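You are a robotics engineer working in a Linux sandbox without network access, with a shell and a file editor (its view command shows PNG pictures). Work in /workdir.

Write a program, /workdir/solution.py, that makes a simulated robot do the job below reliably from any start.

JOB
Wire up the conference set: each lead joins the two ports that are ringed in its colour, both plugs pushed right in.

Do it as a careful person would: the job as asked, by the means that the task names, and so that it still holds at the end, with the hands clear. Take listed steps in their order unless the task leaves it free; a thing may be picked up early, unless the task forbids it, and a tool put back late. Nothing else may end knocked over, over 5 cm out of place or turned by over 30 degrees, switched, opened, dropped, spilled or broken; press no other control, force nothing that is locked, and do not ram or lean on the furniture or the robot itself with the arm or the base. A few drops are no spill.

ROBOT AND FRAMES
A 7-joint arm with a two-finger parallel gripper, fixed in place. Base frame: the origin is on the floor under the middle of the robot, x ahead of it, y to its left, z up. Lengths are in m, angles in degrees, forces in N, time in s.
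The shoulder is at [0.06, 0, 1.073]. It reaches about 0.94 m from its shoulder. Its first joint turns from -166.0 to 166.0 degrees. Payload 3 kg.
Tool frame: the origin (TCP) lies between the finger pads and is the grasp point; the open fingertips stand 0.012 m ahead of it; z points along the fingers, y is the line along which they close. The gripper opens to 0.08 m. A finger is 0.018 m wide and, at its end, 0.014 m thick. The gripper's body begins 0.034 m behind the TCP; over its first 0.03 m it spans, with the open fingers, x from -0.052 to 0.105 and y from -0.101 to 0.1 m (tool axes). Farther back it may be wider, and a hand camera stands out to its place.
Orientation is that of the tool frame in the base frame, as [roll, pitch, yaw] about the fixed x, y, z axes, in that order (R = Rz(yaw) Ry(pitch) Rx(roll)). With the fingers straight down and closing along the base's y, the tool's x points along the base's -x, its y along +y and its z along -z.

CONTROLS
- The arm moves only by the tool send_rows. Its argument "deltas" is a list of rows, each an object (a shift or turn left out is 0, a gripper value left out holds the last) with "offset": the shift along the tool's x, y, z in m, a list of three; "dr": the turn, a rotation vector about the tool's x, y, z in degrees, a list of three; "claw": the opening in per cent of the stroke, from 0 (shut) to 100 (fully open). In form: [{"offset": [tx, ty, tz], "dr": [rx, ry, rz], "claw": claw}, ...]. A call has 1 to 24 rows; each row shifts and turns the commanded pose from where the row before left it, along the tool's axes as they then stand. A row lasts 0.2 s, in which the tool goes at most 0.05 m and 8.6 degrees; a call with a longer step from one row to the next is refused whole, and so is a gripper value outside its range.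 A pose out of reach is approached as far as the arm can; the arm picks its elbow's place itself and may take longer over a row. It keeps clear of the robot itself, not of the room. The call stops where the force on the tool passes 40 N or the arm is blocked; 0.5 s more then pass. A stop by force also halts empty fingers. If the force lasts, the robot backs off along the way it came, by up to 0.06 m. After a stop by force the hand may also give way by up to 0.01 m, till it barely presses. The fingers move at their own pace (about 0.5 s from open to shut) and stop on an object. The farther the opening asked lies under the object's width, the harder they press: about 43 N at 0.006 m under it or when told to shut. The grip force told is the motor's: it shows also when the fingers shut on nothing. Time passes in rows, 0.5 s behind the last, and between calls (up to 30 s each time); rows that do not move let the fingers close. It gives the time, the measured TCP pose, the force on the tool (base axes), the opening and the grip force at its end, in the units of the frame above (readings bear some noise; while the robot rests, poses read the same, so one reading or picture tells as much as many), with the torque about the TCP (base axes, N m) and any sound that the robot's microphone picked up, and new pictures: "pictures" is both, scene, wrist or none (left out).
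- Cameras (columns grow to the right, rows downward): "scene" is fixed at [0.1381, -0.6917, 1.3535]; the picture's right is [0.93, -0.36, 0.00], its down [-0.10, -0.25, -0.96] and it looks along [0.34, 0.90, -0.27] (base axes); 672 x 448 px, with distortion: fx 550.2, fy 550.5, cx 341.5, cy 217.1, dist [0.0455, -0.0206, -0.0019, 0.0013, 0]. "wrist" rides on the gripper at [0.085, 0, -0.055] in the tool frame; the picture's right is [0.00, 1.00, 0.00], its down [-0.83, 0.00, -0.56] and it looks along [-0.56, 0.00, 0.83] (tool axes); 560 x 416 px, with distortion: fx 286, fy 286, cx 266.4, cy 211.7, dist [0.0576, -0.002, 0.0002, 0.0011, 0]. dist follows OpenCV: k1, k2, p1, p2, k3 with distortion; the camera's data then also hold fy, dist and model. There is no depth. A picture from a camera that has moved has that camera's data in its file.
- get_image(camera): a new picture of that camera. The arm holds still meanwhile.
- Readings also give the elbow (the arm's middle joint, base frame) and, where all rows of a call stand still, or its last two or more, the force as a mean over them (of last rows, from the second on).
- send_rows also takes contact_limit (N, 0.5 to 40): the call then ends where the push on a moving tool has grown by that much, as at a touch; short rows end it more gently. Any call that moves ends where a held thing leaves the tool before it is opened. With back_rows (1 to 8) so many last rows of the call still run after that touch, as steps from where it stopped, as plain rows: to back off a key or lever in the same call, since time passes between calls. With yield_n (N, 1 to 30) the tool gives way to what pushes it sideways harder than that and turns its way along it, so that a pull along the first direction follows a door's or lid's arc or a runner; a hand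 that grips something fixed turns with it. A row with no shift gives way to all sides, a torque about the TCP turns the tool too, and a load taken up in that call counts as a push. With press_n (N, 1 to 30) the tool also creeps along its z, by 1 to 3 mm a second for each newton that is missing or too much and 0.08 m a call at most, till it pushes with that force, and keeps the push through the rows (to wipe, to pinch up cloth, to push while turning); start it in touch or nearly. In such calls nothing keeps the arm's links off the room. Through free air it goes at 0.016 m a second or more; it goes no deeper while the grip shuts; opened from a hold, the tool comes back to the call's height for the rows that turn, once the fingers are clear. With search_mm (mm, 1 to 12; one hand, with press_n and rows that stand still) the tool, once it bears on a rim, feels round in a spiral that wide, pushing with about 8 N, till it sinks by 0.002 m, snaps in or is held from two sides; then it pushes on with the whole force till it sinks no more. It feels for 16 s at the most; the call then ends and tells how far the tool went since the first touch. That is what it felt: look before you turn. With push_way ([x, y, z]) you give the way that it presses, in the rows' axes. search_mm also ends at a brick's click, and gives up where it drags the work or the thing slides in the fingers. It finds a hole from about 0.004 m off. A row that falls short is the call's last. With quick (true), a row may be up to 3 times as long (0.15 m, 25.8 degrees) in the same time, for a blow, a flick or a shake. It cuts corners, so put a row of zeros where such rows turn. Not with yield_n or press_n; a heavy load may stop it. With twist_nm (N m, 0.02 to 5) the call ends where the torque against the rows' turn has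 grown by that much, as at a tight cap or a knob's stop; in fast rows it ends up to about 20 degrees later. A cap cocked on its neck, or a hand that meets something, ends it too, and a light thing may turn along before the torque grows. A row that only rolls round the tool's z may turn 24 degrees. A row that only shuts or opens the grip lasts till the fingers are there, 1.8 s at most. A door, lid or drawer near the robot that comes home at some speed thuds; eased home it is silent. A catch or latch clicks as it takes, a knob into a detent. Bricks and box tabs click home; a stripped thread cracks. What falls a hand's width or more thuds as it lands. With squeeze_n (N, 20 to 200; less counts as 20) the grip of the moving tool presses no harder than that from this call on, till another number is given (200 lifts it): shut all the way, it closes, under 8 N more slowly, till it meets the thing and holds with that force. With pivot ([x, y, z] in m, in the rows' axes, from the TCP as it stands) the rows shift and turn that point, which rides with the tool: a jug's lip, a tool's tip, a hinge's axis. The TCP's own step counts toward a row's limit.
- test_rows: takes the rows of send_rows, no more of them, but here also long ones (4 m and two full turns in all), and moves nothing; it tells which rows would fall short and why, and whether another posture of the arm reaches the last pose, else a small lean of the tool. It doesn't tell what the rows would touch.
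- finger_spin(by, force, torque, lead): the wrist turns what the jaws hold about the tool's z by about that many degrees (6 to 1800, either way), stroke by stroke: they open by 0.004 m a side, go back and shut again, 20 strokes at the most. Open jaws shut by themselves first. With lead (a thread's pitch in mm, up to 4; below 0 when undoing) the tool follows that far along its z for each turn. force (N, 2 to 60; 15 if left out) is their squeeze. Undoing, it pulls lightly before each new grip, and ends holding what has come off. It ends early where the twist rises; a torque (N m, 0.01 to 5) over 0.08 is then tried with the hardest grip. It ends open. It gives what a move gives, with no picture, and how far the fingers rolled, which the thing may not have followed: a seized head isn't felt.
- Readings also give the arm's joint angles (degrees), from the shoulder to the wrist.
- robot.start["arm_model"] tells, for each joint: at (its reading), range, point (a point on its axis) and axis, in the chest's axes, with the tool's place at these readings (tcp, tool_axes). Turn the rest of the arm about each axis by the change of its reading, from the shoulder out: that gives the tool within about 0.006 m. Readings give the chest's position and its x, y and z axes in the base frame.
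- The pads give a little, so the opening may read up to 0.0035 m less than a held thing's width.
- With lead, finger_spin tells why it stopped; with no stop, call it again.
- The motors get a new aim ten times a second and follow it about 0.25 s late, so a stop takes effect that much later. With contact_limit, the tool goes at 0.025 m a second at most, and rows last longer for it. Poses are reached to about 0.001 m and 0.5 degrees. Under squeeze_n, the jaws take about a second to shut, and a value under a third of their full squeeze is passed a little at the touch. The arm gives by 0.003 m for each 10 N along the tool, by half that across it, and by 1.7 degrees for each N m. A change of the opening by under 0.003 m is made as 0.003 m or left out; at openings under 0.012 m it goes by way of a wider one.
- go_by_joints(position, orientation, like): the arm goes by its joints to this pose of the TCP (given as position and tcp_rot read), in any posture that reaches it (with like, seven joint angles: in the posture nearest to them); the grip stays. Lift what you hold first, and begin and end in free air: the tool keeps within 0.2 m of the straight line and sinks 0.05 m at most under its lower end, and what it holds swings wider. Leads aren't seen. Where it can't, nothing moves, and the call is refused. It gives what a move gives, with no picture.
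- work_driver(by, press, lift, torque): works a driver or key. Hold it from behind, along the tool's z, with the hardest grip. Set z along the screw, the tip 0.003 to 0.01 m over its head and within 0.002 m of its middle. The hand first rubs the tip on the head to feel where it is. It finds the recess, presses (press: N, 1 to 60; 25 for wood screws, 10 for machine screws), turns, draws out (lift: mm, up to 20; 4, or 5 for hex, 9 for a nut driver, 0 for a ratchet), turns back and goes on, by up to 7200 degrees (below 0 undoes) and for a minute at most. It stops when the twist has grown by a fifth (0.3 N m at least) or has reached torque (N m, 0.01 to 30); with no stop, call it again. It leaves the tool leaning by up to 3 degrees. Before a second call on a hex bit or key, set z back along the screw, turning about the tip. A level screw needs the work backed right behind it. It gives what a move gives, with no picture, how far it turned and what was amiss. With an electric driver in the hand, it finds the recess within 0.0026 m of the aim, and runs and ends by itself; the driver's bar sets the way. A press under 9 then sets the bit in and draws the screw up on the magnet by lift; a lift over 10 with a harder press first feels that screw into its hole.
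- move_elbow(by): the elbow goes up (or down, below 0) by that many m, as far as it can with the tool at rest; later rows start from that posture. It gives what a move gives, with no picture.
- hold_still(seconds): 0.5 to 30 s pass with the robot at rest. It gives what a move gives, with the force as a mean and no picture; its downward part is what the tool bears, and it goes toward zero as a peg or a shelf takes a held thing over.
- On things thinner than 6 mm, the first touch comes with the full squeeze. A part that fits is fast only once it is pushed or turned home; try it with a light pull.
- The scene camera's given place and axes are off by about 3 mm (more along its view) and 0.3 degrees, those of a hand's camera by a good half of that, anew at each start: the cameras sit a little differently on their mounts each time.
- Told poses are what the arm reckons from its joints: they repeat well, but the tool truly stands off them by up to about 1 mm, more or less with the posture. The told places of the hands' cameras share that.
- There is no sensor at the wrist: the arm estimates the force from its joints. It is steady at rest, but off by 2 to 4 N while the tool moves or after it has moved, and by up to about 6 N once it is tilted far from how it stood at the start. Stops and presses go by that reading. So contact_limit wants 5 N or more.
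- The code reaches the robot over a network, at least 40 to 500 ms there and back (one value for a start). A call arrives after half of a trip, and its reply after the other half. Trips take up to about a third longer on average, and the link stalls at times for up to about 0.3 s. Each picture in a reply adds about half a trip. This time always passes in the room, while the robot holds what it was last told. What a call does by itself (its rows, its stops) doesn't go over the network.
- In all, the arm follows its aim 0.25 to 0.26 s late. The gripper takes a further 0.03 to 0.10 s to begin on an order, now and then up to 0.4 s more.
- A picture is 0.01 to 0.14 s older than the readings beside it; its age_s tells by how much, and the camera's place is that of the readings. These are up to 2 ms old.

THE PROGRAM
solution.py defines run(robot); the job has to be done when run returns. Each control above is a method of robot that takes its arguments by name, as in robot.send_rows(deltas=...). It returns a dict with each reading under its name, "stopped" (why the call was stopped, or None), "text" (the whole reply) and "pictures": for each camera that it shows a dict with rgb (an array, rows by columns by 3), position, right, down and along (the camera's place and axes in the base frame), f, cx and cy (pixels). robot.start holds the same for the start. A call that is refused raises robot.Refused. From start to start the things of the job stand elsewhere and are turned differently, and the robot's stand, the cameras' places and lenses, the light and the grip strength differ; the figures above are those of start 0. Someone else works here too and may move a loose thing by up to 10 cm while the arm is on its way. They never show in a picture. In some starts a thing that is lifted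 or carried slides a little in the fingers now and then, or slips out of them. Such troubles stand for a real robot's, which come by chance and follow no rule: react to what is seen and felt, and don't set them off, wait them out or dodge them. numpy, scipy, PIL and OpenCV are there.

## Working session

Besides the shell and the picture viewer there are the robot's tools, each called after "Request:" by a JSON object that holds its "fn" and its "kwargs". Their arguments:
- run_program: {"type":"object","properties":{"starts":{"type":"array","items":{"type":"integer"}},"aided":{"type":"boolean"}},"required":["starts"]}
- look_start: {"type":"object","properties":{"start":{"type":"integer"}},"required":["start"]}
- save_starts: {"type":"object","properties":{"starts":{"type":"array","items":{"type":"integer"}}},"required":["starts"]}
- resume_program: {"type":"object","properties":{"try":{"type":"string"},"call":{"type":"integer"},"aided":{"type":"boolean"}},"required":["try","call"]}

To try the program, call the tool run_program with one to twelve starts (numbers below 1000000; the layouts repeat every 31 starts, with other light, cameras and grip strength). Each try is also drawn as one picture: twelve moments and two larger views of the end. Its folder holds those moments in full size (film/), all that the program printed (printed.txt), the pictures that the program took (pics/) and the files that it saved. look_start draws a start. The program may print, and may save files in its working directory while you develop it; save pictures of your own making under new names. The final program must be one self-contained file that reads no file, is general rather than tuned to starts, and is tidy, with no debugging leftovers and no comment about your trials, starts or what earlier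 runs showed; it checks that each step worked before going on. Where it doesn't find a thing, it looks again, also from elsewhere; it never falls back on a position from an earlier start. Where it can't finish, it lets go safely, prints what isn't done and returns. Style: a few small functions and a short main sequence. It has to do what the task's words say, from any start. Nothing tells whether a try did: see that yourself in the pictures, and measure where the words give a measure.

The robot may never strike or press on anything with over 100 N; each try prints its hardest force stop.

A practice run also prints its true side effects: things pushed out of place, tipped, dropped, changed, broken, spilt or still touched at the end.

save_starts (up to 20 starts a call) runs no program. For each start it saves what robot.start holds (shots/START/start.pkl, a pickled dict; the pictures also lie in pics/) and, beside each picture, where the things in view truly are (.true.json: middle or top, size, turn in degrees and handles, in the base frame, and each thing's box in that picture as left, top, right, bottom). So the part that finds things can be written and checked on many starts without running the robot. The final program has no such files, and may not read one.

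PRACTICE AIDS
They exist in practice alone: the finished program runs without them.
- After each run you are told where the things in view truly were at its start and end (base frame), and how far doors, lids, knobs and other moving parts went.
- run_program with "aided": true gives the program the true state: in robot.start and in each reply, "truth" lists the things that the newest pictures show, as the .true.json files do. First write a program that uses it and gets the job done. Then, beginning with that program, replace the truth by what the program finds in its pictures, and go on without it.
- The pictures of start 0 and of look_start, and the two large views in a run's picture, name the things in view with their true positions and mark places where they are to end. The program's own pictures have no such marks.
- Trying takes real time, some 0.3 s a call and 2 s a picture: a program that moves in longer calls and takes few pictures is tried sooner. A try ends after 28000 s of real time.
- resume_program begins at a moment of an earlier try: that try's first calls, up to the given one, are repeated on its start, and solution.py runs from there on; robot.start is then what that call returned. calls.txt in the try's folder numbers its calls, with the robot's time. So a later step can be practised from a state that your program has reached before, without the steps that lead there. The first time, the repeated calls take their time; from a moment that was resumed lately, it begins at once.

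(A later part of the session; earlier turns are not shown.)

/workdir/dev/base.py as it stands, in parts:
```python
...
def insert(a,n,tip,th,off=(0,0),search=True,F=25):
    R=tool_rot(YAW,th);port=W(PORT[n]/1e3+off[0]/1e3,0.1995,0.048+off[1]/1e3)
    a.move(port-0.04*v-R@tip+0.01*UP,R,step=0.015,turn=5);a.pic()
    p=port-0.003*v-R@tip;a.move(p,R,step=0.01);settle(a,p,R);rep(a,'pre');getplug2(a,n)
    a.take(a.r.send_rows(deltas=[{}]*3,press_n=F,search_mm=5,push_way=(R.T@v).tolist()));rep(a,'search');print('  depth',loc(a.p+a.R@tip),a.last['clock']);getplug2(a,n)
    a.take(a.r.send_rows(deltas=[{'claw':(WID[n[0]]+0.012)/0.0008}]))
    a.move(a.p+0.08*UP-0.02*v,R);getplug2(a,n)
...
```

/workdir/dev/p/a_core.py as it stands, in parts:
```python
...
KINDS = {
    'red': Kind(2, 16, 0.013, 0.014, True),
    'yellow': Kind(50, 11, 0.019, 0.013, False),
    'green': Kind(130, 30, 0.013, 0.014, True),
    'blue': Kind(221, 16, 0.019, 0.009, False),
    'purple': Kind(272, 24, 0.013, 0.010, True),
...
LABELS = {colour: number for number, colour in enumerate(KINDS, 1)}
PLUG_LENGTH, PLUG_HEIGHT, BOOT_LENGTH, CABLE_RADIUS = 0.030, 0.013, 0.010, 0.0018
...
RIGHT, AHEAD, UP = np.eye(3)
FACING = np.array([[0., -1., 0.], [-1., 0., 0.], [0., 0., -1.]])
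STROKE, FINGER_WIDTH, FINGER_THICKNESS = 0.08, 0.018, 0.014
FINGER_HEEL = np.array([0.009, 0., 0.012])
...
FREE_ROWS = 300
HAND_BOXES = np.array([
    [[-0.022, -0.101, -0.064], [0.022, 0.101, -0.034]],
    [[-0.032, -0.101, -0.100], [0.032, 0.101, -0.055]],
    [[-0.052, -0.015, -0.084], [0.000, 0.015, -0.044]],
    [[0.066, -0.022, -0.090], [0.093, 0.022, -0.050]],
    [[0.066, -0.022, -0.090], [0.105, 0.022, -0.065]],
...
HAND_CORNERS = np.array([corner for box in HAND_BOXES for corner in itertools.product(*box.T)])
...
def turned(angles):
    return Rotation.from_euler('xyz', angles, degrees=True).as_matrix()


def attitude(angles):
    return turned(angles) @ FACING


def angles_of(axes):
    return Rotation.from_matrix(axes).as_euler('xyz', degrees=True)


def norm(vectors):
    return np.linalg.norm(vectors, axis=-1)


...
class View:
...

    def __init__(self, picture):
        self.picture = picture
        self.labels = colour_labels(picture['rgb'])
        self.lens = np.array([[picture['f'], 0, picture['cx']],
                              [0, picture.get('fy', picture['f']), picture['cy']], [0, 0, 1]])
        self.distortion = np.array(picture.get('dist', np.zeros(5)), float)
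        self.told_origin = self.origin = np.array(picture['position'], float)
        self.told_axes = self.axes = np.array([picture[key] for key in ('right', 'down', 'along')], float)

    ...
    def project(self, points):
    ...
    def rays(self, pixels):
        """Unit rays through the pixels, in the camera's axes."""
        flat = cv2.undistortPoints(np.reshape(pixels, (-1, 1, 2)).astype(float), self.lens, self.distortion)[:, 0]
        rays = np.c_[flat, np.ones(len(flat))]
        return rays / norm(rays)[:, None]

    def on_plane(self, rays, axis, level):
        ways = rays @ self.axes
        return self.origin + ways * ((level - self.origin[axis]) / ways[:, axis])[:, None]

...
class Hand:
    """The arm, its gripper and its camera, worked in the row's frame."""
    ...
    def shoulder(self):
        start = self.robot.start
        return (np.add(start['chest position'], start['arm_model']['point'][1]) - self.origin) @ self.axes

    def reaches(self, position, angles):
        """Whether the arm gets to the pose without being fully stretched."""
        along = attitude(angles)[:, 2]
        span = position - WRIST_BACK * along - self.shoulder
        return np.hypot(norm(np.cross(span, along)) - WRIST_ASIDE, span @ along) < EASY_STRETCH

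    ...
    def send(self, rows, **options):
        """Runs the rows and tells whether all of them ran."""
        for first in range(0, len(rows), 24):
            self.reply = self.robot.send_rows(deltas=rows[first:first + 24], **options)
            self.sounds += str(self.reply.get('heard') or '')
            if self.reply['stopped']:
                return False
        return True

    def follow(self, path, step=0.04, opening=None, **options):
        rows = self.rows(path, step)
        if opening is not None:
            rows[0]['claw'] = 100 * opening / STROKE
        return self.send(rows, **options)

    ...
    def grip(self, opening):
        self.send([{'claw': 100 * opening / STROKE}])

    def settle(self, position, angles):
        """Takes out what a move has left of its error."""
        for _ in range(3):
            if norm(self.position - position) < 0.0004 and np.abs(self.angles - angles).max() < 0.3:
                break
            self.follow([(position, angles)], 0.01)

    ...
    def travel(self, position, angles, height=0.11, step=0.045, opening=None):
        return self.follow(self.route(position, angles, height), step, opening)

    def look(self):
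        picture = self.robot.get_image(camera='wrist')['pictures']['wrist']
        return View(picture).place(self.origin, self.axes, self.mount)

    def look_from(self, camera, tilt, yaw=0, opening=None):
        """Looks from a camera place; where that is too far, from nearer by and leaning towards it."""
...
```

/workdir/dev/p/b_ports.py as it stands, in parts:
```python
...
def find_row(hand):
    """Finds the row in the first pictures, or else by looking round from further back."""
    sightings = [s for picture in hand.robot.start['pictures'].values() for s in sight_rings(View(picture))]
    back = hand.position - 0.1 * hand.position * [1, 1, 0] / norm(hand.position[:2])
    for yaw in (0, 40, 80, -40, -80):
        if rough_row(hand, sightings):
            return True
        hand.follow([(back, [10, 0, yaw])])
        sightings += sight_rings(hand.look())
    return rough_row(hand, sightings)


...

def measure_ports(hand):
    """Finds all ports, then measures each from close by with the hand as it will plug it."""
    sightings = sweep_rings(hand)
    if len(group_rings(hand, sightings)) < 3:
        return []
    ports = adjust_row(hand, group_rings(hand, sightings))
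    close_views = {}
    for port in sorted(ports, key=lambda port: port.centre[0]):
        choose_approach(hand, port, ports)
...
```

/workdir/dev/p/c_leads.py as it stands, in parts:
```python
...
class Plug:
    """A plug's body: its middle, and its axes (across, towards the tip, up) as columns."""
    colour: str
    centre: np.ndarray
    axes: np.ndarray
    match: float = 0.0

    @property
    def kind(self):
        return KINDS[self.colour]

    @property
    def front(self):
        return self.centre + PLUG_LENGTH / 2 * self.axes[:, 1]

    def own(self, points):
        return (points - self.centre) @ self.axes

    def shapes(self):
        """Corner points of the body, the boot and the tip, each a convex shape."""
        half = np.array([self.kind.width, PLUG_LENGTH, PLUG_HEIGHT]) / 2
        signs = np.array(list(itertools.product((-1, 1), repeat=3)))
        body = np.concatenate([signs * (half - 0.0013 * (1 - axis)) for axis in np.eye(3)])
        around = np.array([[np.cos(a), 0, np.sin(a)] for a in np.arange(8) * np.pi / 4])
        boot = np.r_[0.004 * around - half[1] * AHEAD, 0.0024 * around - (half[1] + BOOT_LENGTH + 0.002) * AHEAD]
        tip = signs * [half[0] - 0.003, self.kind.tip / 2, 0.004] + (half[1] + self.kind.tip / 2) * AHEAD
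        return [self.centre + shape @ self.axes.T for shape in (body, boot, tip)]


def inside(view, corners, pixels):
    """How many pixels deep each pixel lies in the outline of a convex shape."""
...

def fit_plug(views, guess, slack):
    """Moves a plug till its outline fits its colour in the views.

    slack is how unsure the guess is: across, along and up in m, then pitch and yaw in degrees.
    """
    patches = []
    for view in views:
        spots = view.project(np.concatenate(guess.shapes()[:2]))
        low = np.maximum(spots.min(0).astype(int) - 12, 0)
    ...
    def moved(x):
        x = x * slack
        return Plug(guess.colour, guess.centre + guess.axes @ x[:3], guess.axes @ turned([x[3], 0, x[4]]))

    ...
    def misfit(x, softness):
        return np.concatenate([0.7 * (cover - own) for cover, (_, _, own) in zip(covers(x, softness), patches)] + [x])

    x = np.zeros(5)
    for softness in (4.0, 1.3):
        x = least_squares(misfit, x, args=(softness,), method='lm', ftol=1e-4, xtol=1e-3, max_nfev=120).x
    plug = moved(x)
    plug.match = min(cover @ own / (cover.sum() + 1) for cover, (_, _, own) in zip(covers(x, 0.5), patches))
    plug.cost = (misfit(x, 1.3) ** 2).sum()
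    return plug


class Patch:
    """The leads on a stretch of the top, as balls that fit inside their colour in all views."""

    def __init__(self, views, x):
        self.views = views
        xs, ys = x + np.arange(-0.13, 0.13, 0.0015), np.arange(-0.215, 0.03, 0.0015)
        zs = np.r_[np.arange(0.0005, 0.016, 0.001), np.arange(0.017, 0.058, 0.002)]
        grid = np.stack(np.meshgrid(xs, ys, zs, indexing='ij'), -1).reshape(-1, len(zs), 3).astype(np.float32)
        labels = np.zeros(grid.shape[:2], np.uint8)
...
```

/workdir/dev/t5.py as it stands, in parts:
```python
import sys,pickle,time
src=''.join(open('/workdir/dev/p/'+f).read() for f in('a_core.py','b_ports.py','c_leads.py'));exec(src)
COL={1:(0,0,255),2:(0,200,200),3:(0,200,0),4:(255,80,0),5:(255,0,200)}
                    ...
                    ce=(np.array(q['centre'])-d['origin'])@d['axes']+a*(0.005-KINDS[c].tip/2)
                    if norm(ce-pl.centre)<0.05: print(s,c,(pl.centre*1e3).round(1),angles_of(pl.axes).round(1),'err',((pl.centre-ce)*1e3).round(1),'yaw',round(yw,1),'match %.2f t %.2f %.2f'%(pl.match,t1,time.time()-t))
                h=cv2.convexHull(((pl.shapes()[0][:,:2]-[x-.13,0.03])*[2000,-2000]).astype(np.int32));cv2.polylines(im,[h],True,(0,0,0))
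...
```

View /workdir/viz/a.png

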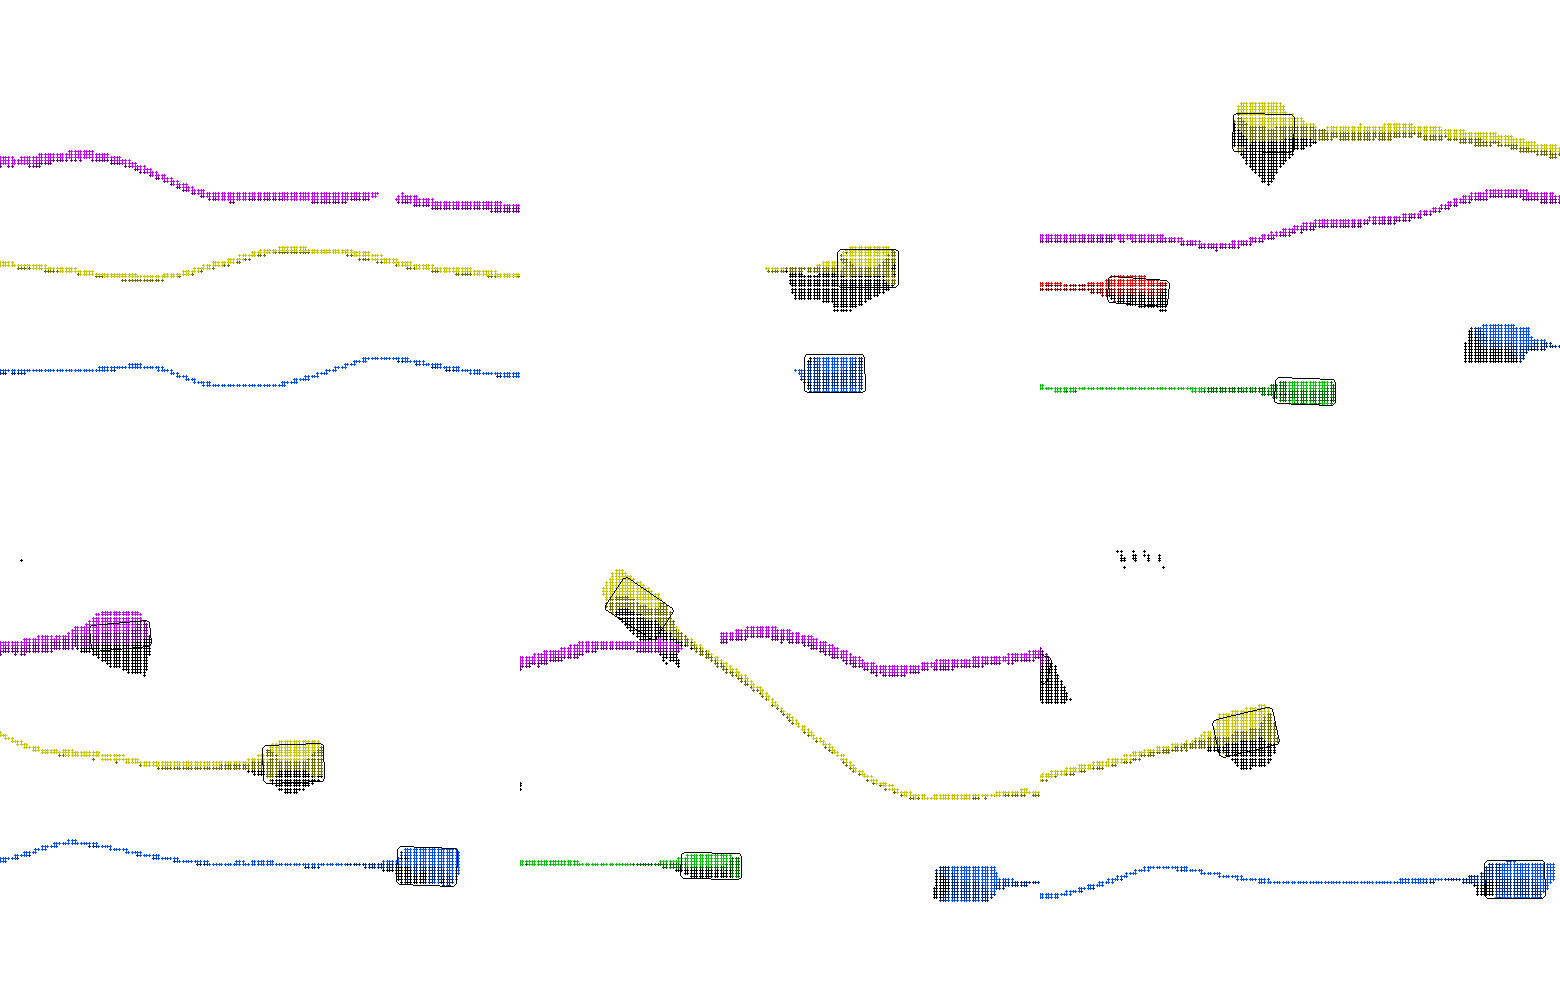

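```bash
cd /workdir/dev/p; python3 - <<'E'
s=open('c_leads.py').read()
a=s.index('class Patch:')
s=s[:a]+'''def lead_balls(views, x):
    """Balls around x that fit inside one colour in all views: rows of x, y, z, radius, label."""
    xs, ys = x + np.arange(-0.13, 0.13, 0.0015), np.arange(-0.215, 0.03, 0.0015)
    zs = np.r_[np.arange(0.0005, 0.016, 0.001), np.arange(0.017, 0.058, 0.002)]
    grid = np.stack(np.meshgrid(xs, ys, zs, indexing='ij'), -1).reshape(-1, len(zs), 3).astype(np.float32)
    labels = np.zeros(grid.shape[:2], np.uint8)
    radii, witnesses = np.full(grid.shape[:2], np.inf), np.zeros(grid.shape[:2], int)
    for view in views:
        pixels = view.project(grid).astype(np.float32)
        seen = ((pixels > 0) & (pixels < [view.labels.shape[1] - 1, FREE_ROWS])).all(-1)
        label = cv2.remap(view.labels, pixels, None, cv2.INTER_NEAREST)
        radius = cv2.remap(view.thickness(), pixels, None, cv2.INTER_LINEAR) * view.depth(grid)
        labels = np.where(seen & (witnesses == 0), label, labels)
        radii = np.where(seen, np.minimum(radii, radius * (label == labels)), radii)
        witnesses += seen
    on_face = (grid[..., 1] > -0.015) & (grid[..., 2] > 0.02)
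    radii[(witnesses < 2) | on_face] = 0
    balls = []
    for label in LABELS.values():
        own = radii * (labels == label)
        level = (own - 0.01 * zs * (own > 0)).argmax(1)
        size = own[np.arange(len(own)), level]
        largest = ndimage.maximum_filter(size.reshape(len(xs), -1), 5).ravel()
        column = np.flatnonzero((size > 0.001) & (size > 0.85 * largest))
        balls.append(np.c_[grid[column, level[column]], size[column], np.full(len(column), label)])
    return np.concatenate(balls)


def find_plugs(views, balls, colour):
    """Fits a plug, whichever way round it fits better, to each thick place of that colour."""
    own = balls[balls[:, 4] == LABELS[colour]]
    thick = own[(own[:, 3] > 0.0036) & (own[:, 2] < 0.026) & (own[:, 1] < 0.025)]
    found = []
    while len(thick) > 3:
        blob = norm(thick[:, :3] - thick[thick[:, 3].argmax(), :3]) < 0.028
        centre = np.average(thick[blob, :3], 0, thick[blob, 3] ** 4)
        thick = thick[~blob]
        near = own[norm(own[:, :3] - centre) < 0.035]
        way = np.linalg.svd((near[:, :2] - centre[:2]) * (near[:, 2:3] < 0.02), full_matrices=False)[2][0]
        yaw = np.degrees(np.arctan2(-way[0], way[1]))
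        centre[2] = np.clip(centre[2], PLUG_HEIGHT / 2, 0.012)
        fits = [fit_plug(views, Plug(colour, centre, turned([0, 0, yaw + flip])), [0.006, 0.008, 0.002, 3, 20])
                for flip in (0, 180)]
        best = min(fits, key=lambda plug: plug.misfit)
        if best.match > 0.75 and all(norm(best.centre - other.centre) > 0.012 for other in found):
            found.append(best.rested())
    return found


class Patch:
    """A stretch of the top, seen from three sides: its loose plugs, and its cables as balls."""

    def __init__(self, hand, x, glance):
        self.views = [glance] + [hand.look_from(np.array([x + aside, -0.16, 0.19]), -8) for aside in (-0.06, 0.06)]
        balls = lead_balls(self.views, x)
        self.plugs = [plug for colour in KINDS for plug in find_plugs(self.views, balls, colour)]
        for plug in self.plugs:
            hidden = balls[:, 4] == LABELS[plug.colour]
            for view in self.views:
                spots = view.project(balls[:, :3])
                hidden &= np.maximum(*(inside(view, shape, spots) for shape in plug.shapes()[:2])) > -2
            balls = balls[~hidden]
        balls[balls[:, 3] < 0.0032, 3] = CABLE_RADIUS
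        balls[balls[:, 2] < 0.0042, 2] = CABLE_RADIUS
        self.cables = balls


'''
s=s.replace('''    match: float = 0.0

''','''    match: float = 0.0
    misfit: float = np.inf

''').replace("plug.cost = (","plug.misfit = (")
s=s.replace('''    def shapes(self):''','''    def moved(self, by):
        return Plug(self.colour, self.centre + by, self.axes)

    def rested(self):
        """The plug laid flat on the top, unless it clearly lies on something."""
        if self.centre[2] > PLUG_HEIGHT / 2 + 0.0013:
            return self
        return Plug(self.colour, np.r_[self.centre[:2], PLUG_HEIGHT / 2], turned([0, 0, angles_of(self.axes)[2]]))

    def balls(self):
        """The plug filled with balls: rows of x, y, z, radius."""
        side, end = self.kind.width / 2 - 0.0025, PLUG_LENGTH / 2
        body = [(x, y, z, 0.0025) for x in (-side, 0, side) for y in np.linspace(0.0025 - end, end - 0.0025, 6)
                for z in (-0.004, 0.004)]
        boot = [(0, -end - 0.003, 0, 0.0036), (0, -end - 0.008, 0, 0.003)]
        tip = [(x, end + y * (self.kind.tip - 0.002), 0, 0.0025) for x in (0.004 - side, side - 0.004) for y in (0.5, 1)]
        balls = np.array(body + boot + tip)
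        return np.c_[self.centre + balls[:, :3] @ self.axes.T, balls[:, 3]]

    def shapes(self):''')
open('c_leads.py','w').write(s)
E
cat > d_act.py <<'E'
# ---------------------------------------------------------------- planning

@dataclass
class Surroundings:
    """What stands round a plug, as balls: other plugs, seated plugs and cables."""
    plugs: np.ndarray
    seated: np.ndarray
    cables: np.ndarray


@dataclass
class Grasp:
    cost: float
    position: np.ndarray
    angles: np.ndarray
    opening: float
    held: Plug


@dataclass
class Nudge:
    """A stroke of the shut fingers: down at a place, then along the top."""
    cost: float
    position: np.ndarray
    tilt: float
    stroke: np.ndarray
    pressing: bool


def seated_plug(port):
    return Plug(port.colour, port.centre - PLUG_LENGTH / 2 * AHEAD, turned([0, port.angles[1], 0]))


def surroundings(patch, plug, ports):
    behind = plug.own(patch.cables[:, :3])
    own_cable = ((patch.cables[:, 4] == LABELS[plug.colour]) & (np.abs(behind[:, 0]) < 0.012)
                 & (-0.055 < behind[:, 1]) & (behind[:, 1] < 0.03))
    others = patch.cables[~own_cable, :4]
    thick = (others[:, 3] > 0.004) & (others[:, 2] < 0.016)
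    return Surroundings(np.concatenate([others[thick]] + [other.balls() for other in patch.plugs if other is not plug]),
                        np.concatenate([others[:0]] + [seated_plug(port).balls() for port in ports if port.filled]),
                        others[~thick])


def overlap(balls, position, rotation, low, high):
    """How deep the deepest ball reaches into a box given in the tool's axes; below 0 if none does."""
    if not len(balls):
        return -1.0
    points = (balls[:, :3] - position) @ rotation
    beyond = np.maximum(low - points, points - high)
    return (balls[:, 3] - norm(np.maximum(beyond, 0)) - np.minimum(beyond.max(1), 0)).max()


def hand_is_clear(position, rotation, around):
    corners = position + HAND_CORNERS @ rotation.T
    solids = np.r_[around.plugs, around.seated]
    return (corners[:, 1].max() < -0.003 and corners[:, 2].min() > 0.008
            and all(overlap(solids, position, rotation, *box) < 0 for box in HAND_BOXES))


def grasp_pose(plug, tilt, hold, heel, roll):
    """The tool's pose that holds the plug that far behind its front, with the fingers' heel that high on it."""
    rise = heel - PLUG_HEIGHT / 2 - (attitude([tilt, 0, 0]) @ FINGER_HEEL)[2]
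    offset = np.array([0, PLUG_LENGTH / 2 - hold - rise * np.tan(np.radians(tilt)), rise])
    axes = plug.axes @ turned([0, roll, 0])
    level = attitude([tilt, 0, 0])
    return plug.centre + axes @ offset, axes @ level, Plug(plug.colour, -offset @ level, level.T)


def plan_grasp(hand, plug, port, around, cable_weight=1.0):
    """The grasp that best keeps other leads out from under and between the fingers, or None."""
    best = None
    wall_side = -np.sign(plug.axes[1, 0])
    holds = [port.hold] if port.hold > 0.02 else [port.hold, port.hold - 0.005, port.hold + 0.005]
    tilts = sorted({port.angles[0], max(port.angles[0], 22)})
    for tilt, hold, heel, roll in itertools.product(tilts, holds, (0.0015, 0.003, 0.0045), (0, 4, 8)):
        position, rotation, held = grasp_pose(plug, tilt, hold, heel, wall_side * roll)
        angles = angles_of(rotation @ FACING)
        base = 0.04 * (tilt - tilts[0]) + 40 * abs(hold - port.hold) + 60 * heel + 0.04 * roll
        if (best and base > best.cost) or not hand.reaches(position, angles) or not hand_is_clear(position, rotation, around):
            continue
        for play in (0.006, 0.004, 0.0025):
            inner = plug.kind.width / 2 + play
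            gap = np.array([[-0.009, -inner, -0.06], [0.009, inner, 0.012]])
            fingers = gap + FINGER_THICKNESS * np.array([[0, -1, 0], [0, 1, 0]])
            lowest = min((position + rotation @ [0.009, side, 0.012])[2] for side in fingers[:, 1])
            blocked = overlap(np.r_[around.plugs, around.seated], position, rotation, *fingers)
            if lowest < 0.001 or blocked > 0:
                continue
            cost = (base + 100 * (0.006 - play) + 400 * max(0, blocked + 0.003) + cable_weight * (
                1000 * np.clip(overlap(around.cables, position, rotation, *gap) + 0.0005, 0, 0.004)
                + 150 * np.clip(overlap(around.cables, position, rotation, *fingers), 0, 0.008)))
            if not best or cost < best.cost:
                best = Grasp(cost, position, angles, 2 * inner, held)
    return best


def plan_hook(hand, patch, plug, around):
    """Where the heel of the shut fingers can come down behind the plug, or else behind its cable."""
    body = plug.balls()
    cable = patch.cables[(patch.cables[:, 4] == LABELS[plug.colour]) & (patch.cables[:, 2] < 0.012), :4]
    lead = np.r_[body, cable[plug.own(cable[:, :3])[:, 1] < -0.02]]
    best = None
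    for anchor in [plug.centre + along * plug.axes[:, 1] for along in np.arange(0.008, -0.03, -0.004)] + list(lead[len(body)::4, :3]):
        beside = lead[(np.abs(lead[:, 0] - anchor[0]) < 0.016) & (np.abs(lead[:, 1] - anchor[1]) < 0.035)]
        along = plug.own(anchor)[1]
        on_body = along > -0.024
        for play, tilt in itertools.product((0.005, 0.0015), (20, 30)):
            heel = np.array([anchor[0], (beside[:, 1] + beside[:, 3]).max() + play, 0.005 if on_body else 0.0003])
            rotation = attitude([tilt, 0, 0])
            position = heel - rotation @ FINGER_HEEL
            fingers = np.array([[-0.009, -0.015, -0.06], [0.009, 0.015, 0.012]])
            if (heel[1] > (-0.041 if tilt == 20 else -0.026) or not hand.reaches(position, [tilt, 0, 0])
                    or overlap(np.r_[around.plugs, around.seated], position, rotation, *fingers) > 0):
                continue
            foreign = around.cables[np.isin(around.cables[:, 0] + around.cables[:, 1], lead[:, 0] + lead[:, 1], invert=True)]
            cost = (25 * norm(anchor - plug.centre + 0.006 * plug.axes[:, 1]) + 60 * (0.005 - play) + 0.02 * (tilt - 20)
                    + (0 if on_body else 1.5) + 150 * np.clip(overlap(foreign, position, rotation, *fingers), 0, 0.008))
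            if not best or cost < best.cost:
                best = Nudge(cost, position, tilt, (anchor[1] - heel[1]) * AHEAD + (plug.kind.width / 2 + 0.002) * on_body * AHEAD, False)
    return best


def plan_drag(hand, plug, around):
    """Where the flat of the shut fingers can press on the plug alone."""
    best = None
    for dx, dy in itertools.product((0, -0.007, 0.007, -0.014, 0.014), (0, -0.004, 0.004)):
        position = plug.centre + [dx, dy, PLUG_HEIGHT / 2 + FINGER_HEEL[2]]
        rotation = attitude([0, 0, 0])
        fingers = np.array([[-0.009, -0.015, -0.06], [0.009, 0.015, 0.0135]])
        if (hand.reaches(position, [0, 0, 0]) and hand_is_clear(position, rotation, around)
                and overlap(around.plugs, position, rotation, *fingers) < 0):
            cost = 0.8 + 20 * abs(dx) + 50 * abs(dy) + 300 * np.clip(overlap(around.cables, position, rotation, *fingers), 0, 0.005)
            if not best or cost < best.cost:
                best = Nudge(cost, position, 0, np.zeros(3), True)
    return best


def plan_nudge(hand, patch, plug, port, around):
    """The hook or drag that brings the plug to where it can be grasped, or None."""
    means = [nudge for nudge in (plan_hook(hand, patch, plug, around), plan_drag(hand, plug, around)) if nudge]
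    rows = {plug.centre[1], -0.122, -0.137, -0.152, -0.167} if means else []
    best = None
    for dx, y in itertools.product(np.arange(-0.06, 0.061, 0.015), rows):
        shift = np.array([dx, y - plug.centre[1], 0])
        ways = [nudge for nudge in means if nudge.pressing or abs(dx) < -0.6 * shift[1]]
        if not ways or norm(shift) < 0.012:
            continue
        way = min(ways, key=lambda nudge: nudge.cost)
        cost = way.cost + 8 * abs(shift[1]) + 16 * abs(dx) + 15 * max(0, -shift @ plug.axes[:, 1])
        if best and cost > best.cost:
            continue
        reach = np.array([plug.kind.width / 2 + 0.002, PLUG_LENGTH / 2 + plug.kind.tip, 0.01])
        shoved = max(overlap(around.plugs, plug.centre + part * shift, plug.axes, -reach, reach) for part in np.linspace(0.2, 1, 7))
        grasp = plan_grasp(hand, plug.moved(shift), port, around, 0.2)
        cost += 250 * np.clip(shoved, 0, 0.012) + (grasp.cost if grasp else 6)
        if not best or cost < best.cost:
            best = Nudge(cost, way.position, way.tilt, way.stroke + shift * (1.1 if way.pressing else 1), way.pressing)
    return best


# ---------------------------------------------------------------- handling

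def make_nudge(hand, nudge):
    angles = [nudge.tilt, 0, 0]
    hand.travel(nudge.position + 0.07 * UP, angles, opening=0)
    hand.follow([(nudge.position + 0.015 * UP, angles)], 0.02, contact_limit=12)
    hand.settle(nudge.position + 0.015 * UP, angles)
    hand.follow([(nudge.position, angles)], 0.002, contact_limit=7)
    if hand.position[2] < nudge.position[2] + 0.005:
        hand.shift(nudge.stroke, 0.006, **({'press_n': 6} if nudge.pressing else {'contact_limit': 15}))
    hand.shift(0.04 * UP - (0 if nudge.pressing else 0.006) * nudge.stroke / norm(nudge.stroke))


def holds_plug(hand, colour):
    return -0.0035 < hand.reply['opening'] - KINDS[colour].width < 0.001


def pick_up(hand, plug, grasp):
    """Takes the plug; tells whether it alone is in the fingers."""
    along = attitude(grasp.angles)[:, 2]
    hand.travel(grasp.position + 0.07 * UP - 0.02 * along, grasp.angles, opening=grasp.opening)
    if np.abs(hand.angles - grasp.angles).max() > 4:
        return False
    seen = fit_plug([hand.look()], plug, [0.003, 0.003, 0.0002, 0.3, 3])
    if seen.match < 0.7 or norm(seen.centre - plug.centre) > 0.004:
        return False
    position = grasp.position + (seen.centre - plug.centre) * [0.5, 0.5, 0]
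    hand.follow([(position - 0.02 * along, grasp.angles)], 0.02)
    hand.settle(position - 0.02 * along, grasp.angles)
    hand.follow([(position, grasp.angles)], 0.003, contact_limit=8)
    if norm(hand.position - position) < 0.003:
        hand.grip(0)
        if holds_plug(hand, plug.colour):
            hand.shift(0.055 * UP, 0.015)
            if holds_plug(hand, plug.colour):
                return True
        hand.grip(grasp.opening)
    hand.shift(0.05 * UP)
    return False


def pose_at_port(held, port, offset):
    """The tool's pose that lines the held plug up with the port, its tip at that offset from the mouth."""
    rotation = seated_plug(port).axes @ held.axes.T
    return port.centre + offset - held.kind.tip * AHEAD - rotation @ held.front, angles_of(rotation @ FACING)


def measure_held(hand, held):
    """Sees how the plug sits in the fingers; None if it isn't there as it should be."""
    position, rotation = hand.position, hand.rotation
    guess = Plug(held.colour, position + rotation @ held.centre, rotation @ held.axes)
    seen = fit_plug([hand.look()], guess, [0.001, 0.001, 0.002, 5, 0.2])
    if seen.match < 0.8 or not holds_plug(hand, held.colour):
        return None
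    return Plug(held.colour, (seen.centre - position) @ rotation, rotation.T @ seen.axes)


def push_in(hand, held, port):
    """Enters the port, feeling for it if the tip meets the rim, and pushes; tells whether the plug snapped home."""
    def depth():
        return (hand.position + hand.rotation @ held.front - port.centre)[1] + held.kind.tip

    hand.sounds = ''
    hand.shift(0.008 * AHEAD, 0.0007, contact_limit=7)
    if depth() < 0.003:
        hand.send([{}] * 3, press_n=12, search_mm=5, push_way=hand.rotation[1].tolist())
    if depth() > 0.003:
        hand.shift((held.kind.tip - depth() + 0.007) * AHEAD, 0.001, contact_limit=24)
    return 'snap' in hand.sounds


def insert(hand, held, port):
    """Carries the held plug to the port and plugs it in; tells whether it is home."""
    aside = 0.032 * np.sign(hand.shoulder[0] - port.centre[0])
    hand.travel(*pose_at_port(held, port, np.array([aside, -0.025, 0.025])), 0.08, 0.02)
    for _ in range(3):
        held = measure_held(hand, held)
        if held is None:
            return False
        start = pose_at_port(held, port, -0.003 * AHEAD)
        hand.follow([pose_at_port(held, port, np.array([0, -0.008, 0.025])), pose_at_port(held, port, -0.008 * AHEAD), start], 0.008)
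        hand.settle(*start)
        if push_in(hand, held, port):
            hand.shift(-0.001 * AHEAD)
            hand.grip(held.kind.width + 0.012)
            hand.shift(np.array([0, -0.015, 0.05]))
            return True
        hand.shift(-(held.kind.tip + 0.012) * AHEAD, 0.004)
        hand.follow([pose_at_port(held, port, np.array([0, -0.025, 0.025])), pose_at_port(held, port, np.array([aside, -0.025, 0.025]))], 0.015)
    return False


def put_down(hand, grasp):
    """Lays whatever the fingers hold back where it was taken."""
    if hand.reply['opening'] > 0.002:
        hand.travel(grasp.position + 0.03 * UP, grasp.angles, 0.08, 0.02)
        hand.follow([(grasp.position + 0.003 * UP, grasp.angles)], 0.003, contact_limit=7)
    hand.grip(grasp.opening)
    hand.shift(0.05 * UP)


# ---------------------------------------------------------------- the job

def spot_plugs(view):
    """Rough places of the loose plugs in one view, as (colour, x)."""
    spots = []
    thickness = view.thickness()
    rows, columns = np.nonzero(thickness[:FREE_ROWS] > 0.008)
    points = view.on_plane(view.rays(np.c_[columns, rows]), 2, PLUG_HEIGHT / 2) if len(rows) else np.zeros((0, 3))
    radii = thickness[rows, columns] * view.depth(points)
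    for i in np.argsort(-radii):
        if 0.005 < radii[i] < 0.016 and -0.215 < points[i, 1] < 0.02:
            colour = list(KINDS)[view.labels[rows[i], columns[i]] - 1]
            if all(other != colour or abs(x - points[i, 0]) > 0.04 for other, x in spots):
                spots.append((colour, points[i, 0]))
    return spots


class Job:
    def __init__(self, hand, ports):
        self.hand, self.ports, self.spots = hand, ports, []

    def glance(self, x):
        view = self.hand.glance(x)
        fresh = [spot for spot in spot_plugs(view) if abs(spot[1] - x) < 0.2]
        self.spots = fresh + [(colour, old) for colour, old in self.spots if abs(old - x) > 0.13
                              and all(colour != other or abs(old - new) > 0.05 for other, new in fresh)]
        return view

    def mate(self, port):
        return next(other for other in self.ports if other.colour == port.colour and other is not port)

    def locate(self, port):
        """Finds the loose plug that belongs to the port's side of its lead; gives it with its patch."""
        mate = self.mate(port)
        side = np.sign(port.centre[0] - mate.centre[0])
        xs = [other.centre[0] for other in self.ports]
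        stations = sorted(np.arange(min(xs) - 0.2, max(xs) + 0.15, 0.19), key=lambda x: abs(x - port.centre[0]))
        for _ in range(10):
            known = [x for colour, x in self.spots if colour == port.colour]
            if len(known) < (1 if mate.filled else 2) and stations:
                self.glance(stations.pop(0))
            elif known:
                x = max(known, key=lambda x: side * x)
                view = self.glance(x)
                if any(colour == port.colour and abs(new - x) < 0.05 for colour, new in self.spots):
                    patch = Patch(self.hand, x, view)
                    own = [plug for plug in patch.plugs if plug.colour == port.colour]
                    if own:
                        return min(own, key=lambda plug: abs(plug.centre[0] - x)), patch
                    self.spots = [spot for spot in self.spots if spot[0] != port.colour or abs(spot[1] - x) > 0.05]
        return None, None

    def connect(self, port, daring):
        """Tries to fill one port, bringing its plug within the hand's reach first if need be."""
        for _ in range(5):
            plug, patch = self.locate(port)
            if plug is None:
                return
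            around = surroundings(patch, plug, self.ports)
            grasp = plan_grasp(self.hand, plug, port, around)
            if grasp is None or grasp.cost > daring:
                nudge = plan_nudge(self.hand, patch, plug, port, around)
                if nudge is None or nudge.cost > 3 + daring:
                    return
                make_nudge(self.hand, nudge)
            elif pick_up(self.hand, plug, grasp):
                port.filled = insert(self.hand, grasp.held, port)
                self.spots = [spot for spot in self.spots if spot[0] != port.colour]
                if port.filled:
                    return
                put_down(self.hand, grasp)


ORDER = [('yellow', True), ('purple', False), ('purple', True), ('red', True), ('green', True),
         ('blue', False), ('blue', True), ('yellow', False), ('red', False), ('green', False)]


def run(robot):
    hand = Hand(robot)
    ports = measure_ports(hand) if find_row(hand) else []
    if len(ports) < 2 * len(KINDS):
        print(f'Not done: only {len(ports)} ringed ports were found, so no lead is plugged in.')
        return
    ports.sort(key=lambda port: ORDER.index((port.colour, port.on_hub)))
    job = Job(hand, ports)
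    for daring in (2.5, 4, 8):
        for port in ports:
            if not port.filled:
                job.connect(port, daring)
    hand.travel(np.array([hand.position[0], -0.2, 0.2]), [10, 0, 0])
    for port in ports:
        if not port.filled:
            print(f'Not done: {port} has no plug.')
E
cat > z_dbg.py <<'E'


# ======== development logging
import time as _t, pickle as _pk
_L=open('log.txt','w');_N=[0];_H=[None]
def _log(*a): print(*a,file=_L,flush=True)
def _m(p): return '('+' '.join('%.1f'%(x*1e3) for x in p)+')'
def _a(p): return '['+' '.join('%.1f'%x for x in p)+']'
class _Rob:
    def __init__(s,r): s._r=r;s.n=0;s.truth=None
    def __getattr__(s,k):
        f=getattr(s._r,k)
        if k in('start','Refused'): return f
        def g(**kw):
            r=f(**kw);s.n+=1
            if r.get('truth') is not None: s.truth=r['truth']
            if k=='send_rows':
                o={a:b for a,b in kw.items() if a not in('deltas','push_way')};h=_H[0]
                if h and(o or r['stopped'] or r.get('heard')):
                    p=(np.array(r['position'])-h.origin)@h.axes
                    _log('     #%d'%s.n,o,_m(p),'F',_a(np.array(r['force'])@h.axes),'op %.1f'%(r['opening']*1e3),r.get('heard',''),(r['stopped'] or '')[:110],r.get('the tool went since the first touch',''))
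            return r
        return g
def _true(colour,c):
    h=_H[0];best=None
    for q in (h.robot.truth or []):
        if q['name']==colour+' plug':
            yw=q['yaw']-angles_of(h.axes)[2];pt=90-q['tilt'];a=turned([pt,0,yw])[:,1]
            ce=(np.array(q['centre'])-h.origin)@h.axes+a*(0.005-KINDS[colour].tip/2)
            if best is None or norm(ce-c)<norm(best[0]-c): best=(ce,pt,(yw+180)%360-180)
    return '' if best is None else 'TRUE-est %s pitch %d yaw %.0f'%(_m(best[0]-c),best[1],best[2])
_COL={1:(0,0,255),2:(0,200,200),3:(0,200,0),4:(255,80,0),5:(255,0,200)}
_S={}
def _draw(tag,pos,rot,half,stroke=None):
    patch,plug=_S['patch'],_S['plug'];x=plug.centre[0];K=1400
    px=lambda p:((np.atleast_2d(p)[:,:2]-[x-.13,0.02])*[K,-K]).astype(np.int32)
    im=np.full((int(.235*K),int(.26*K),3),255,np.uint8);cv2.line(im,(0,28),(999,28),(0,0,0),1)
    for b in patch.cables:
        c=_COL[int(b[4])];cv2.circle(im,tuple(map(int,px(b)[0])),max(1,int(b[3]*K)),c if b[2]<0.004 else tuple(int(a*.55) for a in c) if b[2]<0.012 else tuple(int(a*.35+160) for a in c),-1)
    for p in patch.plugs:
        for i,sh in enumerate(p.shapes()): cv2.fillConvexPoly(im,cv2.convexHull(px(sh)),_COL[LABELS[p.colour]] if i<2 else (150,150,150))
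    if pos is not None:
        for sg in(-1,1):
            q=pos+np.array([[a,sg*b,0.012] for a in(-.009,.009) for b in(half,half+.014)])@rot.T
            cv2.polylines(im,[cv2.convexHull(px(q))],True,(0,0,0),1)
        if stroke is not None: cv2.arrowedLine(im,tuple(map(int,px(pos)[0])),tuple(map(int,px(pos+stroke)[0])),(0,0,0),1)
    cv2.putText(im,'%d #%d %s %s'%(_N[0],_H[0].robot.n,plug.colour,tag),(3,16),0,0.5,(0,0,0),1)
    cv2.rectangle(im,(0,0),im.shape[1::-1],(0,0,0),1)
    cv2.imwrite('plan_%03d.png'%_N[0],im);_N[0]+=1
def _wrap(owner,name,after=None,before=None):
    f=owner[name] if isinstance(owner,dict) else getattr(owner,name)
    def g(*a,**k):
        if before: before(*a,**k)
        r=f(*a,**k)
        if after: after(r,*a,**k)
        return r
    owner.__setitem__(name,g) if isinstance(owner,dict) else setattr(owner,name,g)
_G=globals()
_wrap(Hand,'__init__',lambda r,h,rb:_H.__setitem__(0,h))
def _ports(r,h):
    _log('frame',h.origin.round(4),_a(angles_of(h.axes)),'mount',_m(h.mount[:3]),_a(np.degrees(h.mount[3:])),'#',h.robot.n)
    _log(' '.join('%s%s%s'%(p.colour[0],_m(p.centre),_a(p.angles[:2])) for p in sorted(r,key=lambda p:p.centre[0])))
    _pk.dump(dict(origin=h.origin,axes=h.axes,mount=h.mount,ports=[vars(p) for p in r]),open('frame.pkl','wb'))
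_wrap(_G,'measure_ports',_ports)
_wrap(Job,'connect',lambda r,j,p,*a:_log('== result',p,p.filled),lambda j,p,*a:_log('== connect',p,a,'#%d t%.0f'%(j.hand.robot.n,j.hand.reply['clock'])))
def _loc(r,j,p):
    plug,patch=r
    if plug is None: _log('  NOT FOUND',[(c[0],round(x,2)) for c,x in j.spots]);return
    _S.update(plug=plug,patch=patch);_log('  found #%d'%j.hand.robot.n,_m(plug.centre),_a(angles_of(plug.axes)),_true(plug.colour,plug.centre))
_wrap(Job,'locate',_loc)
def _pg(r,h,plug,port,ar,*w):
    if not w: _log('  grasp',r and 'cost %.2f open %.0f at %s %s'%(r.cost,r.opening*1e3,_m(r.position),_a(r.angles)))
_wrap(_G,'plan_grasp',_pg)
def _pn(r,*a):
    _log('  nudge',r and 'cost %.2f %s tilt %d at %s by %s'%(r.cost,'drag' if r.pressing else 'hook',r.tilt,_m(r.position),_m(r.stroke)),'plan',_N[0])
    _draw('nudge %.1f'%r.cost,r.position,attitude([r.tilt,0,0]),0,r.stroke) if r else _draw('stuck',None,None,0)
_wrap(_G,'plan_nudge',_pn)
_wrap(_G,'pick_up',lambda r,h,p,g:_log('  pick_up',r,'op %.1f'%(h.reply['opening']*1e3),'plan',_N[0]-1),lambda h,p,g:_draw('grasp %.1f'%g.cost,g.position,attitude(g.angles),g.opening/2))
def _fp(r,views,guess,slack):
    if len(views)==1: _log('    fit #%d'%_H[0].robot.n,'d',_m(guess.own(r.centre)),_a(angles_of(guess.axes.T@r.axes)),'match %.2f'%r.match,'pitch %.1f'%angles_of(r.axes)[0],_true(r.colour,r.centre))
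_wrap(_G,'fit_plug',_fp)
def _pi(r,h,held,port): _log('  push_in',r,'tip',_m(h.position+h.rotation@held.front-port.centre+held.kind.tip*AHEAD),h.sounds)
_wrap(_G,'push_in',_pi,lambda h,held,port:_log('  start tip',_m(h.position+h.rotation@held.front-port.centre+held.kind.tip*AHEAD),_a(angles_of(h.rotation@held.axes))))
_run=run
def run(robot):
    import traceback
    t=_t.time()
    try: _run(_Rob(robot))
    except Exception:
        _log(traceback.format_exc());raise
    _log('END calls',_H[0].robot.n,'real %.0f'%(_t.time()-t))
E
cat > ../mk.sh <<'E'
cd /workdir/dev/p; cat a_core.py b_ports.py c_leads.py d_act.py z_dbg.py > /workdir/solution.py; cd /tmp; python3 -c "import sys;sys.path.insert(0,'/workdir');import solution"; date
E
sh ../mk.sh
```

```text
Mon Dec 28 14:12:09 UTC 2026
```

Request:
{"fn": "run_program", "kwargs": {"starts": [0], "aided": true}}

```text
start 0: the program ran to its end; ended at 5359 s after 3275 calls; force stops 124, the hardest at 110 N; side effects: none; picture: runs/010_start0/film.png
truly, at the start (base frame, m): green lead middle [0.264, 0.426, 0.928]; green plug middle [0.113, 0.594, 0.932], turned 42.0 degrees; green plug middle [0.414, 0.259, 0.932], turned -138.0 degrees; blue lead middle [0.607, 0.025, 0.929]; blue plug middle [0.471, 0.174, 0.932], turned 42.0 degrees; blue plug middle [0.744, -0.125, 0.932], turned -138.0 degrees; red lead middle [0.289, 0.453, 0.929]; red plug middle [0.161, 0.593, 0.932], turned 43.0 degrees; red plug middle [0.418, 0.313, 0.932], turned -137.0 degrees; yellow lead middle [0.648, 0.094, 0.928]; yellow plug middle [0.493, 0.259, 0.932], turned 27.0 degrees; yellow plug middle [0.804, -0.076, 0.932], turned -147.0 degrees; purple lead middle [0.585, 0.178, 0.929]; purple plug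 middle [0.43, 0.386, 0.932], turned 42.0 degrees; purple plug middle [0.74, -0.026, 0.932], turned -129.0 degrees; white cupboard right key middle [0.471, 0.099, 0.856], turned to 0.0 degrees (shut 0.0, open 90.0)
truly, at the end (base frame, m): green lead middle [0.23, 0.407, 0.88]; green plug middle [0.331, 0.541, 0.974], turned -48.0 degrees; green plug middle [0.204, 0.366, 0.683], turned 153.0 degrees; blue lead middle [0.551, 0.146, 0.949]; blue plug middle [0.547, 0.292, 0.973], turned -48.0 degrees; blue plug middle [0.679, 0.143, 0.974], turned -50.0 degrees; red lead middle [0.303, 0.302, 0.928]; red plug middle [0.303, 0.435, 0.934], turned -28.0 degrees; red plug middle [0.453, 0.237, 0.932], turned -88.0 degrees; yellow lead middle [0.593, 0.088, 0.947]; yellow plug middle [0.58, 0.257, 0.974], turned -49.0 degrees; yellow plug middle [0.76, 0.054, 0.974], turned -49.0 degrees; purple lead middle [0.563, -0.045, 0.845]; purple plug middle [0.47, 0.119, 0.936], turned 11.0 degrees; purple plug middle [0.702, -0.143, 0.937], turned -95.0 degrees
truly, parts that move: white cupboard right key turns from 0 (shut) to 90 (open) degrees: 0 at the start, 0 to 0 on the way, 0 at the end
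Not done: the purple port of its device has no plug.
Not done: the purple port of the hub has no plug.
Not done: the red port of the hub has no plug.
Not done: the green port of the hub has no plug.
Not done: the red port of its device has no plug.
```

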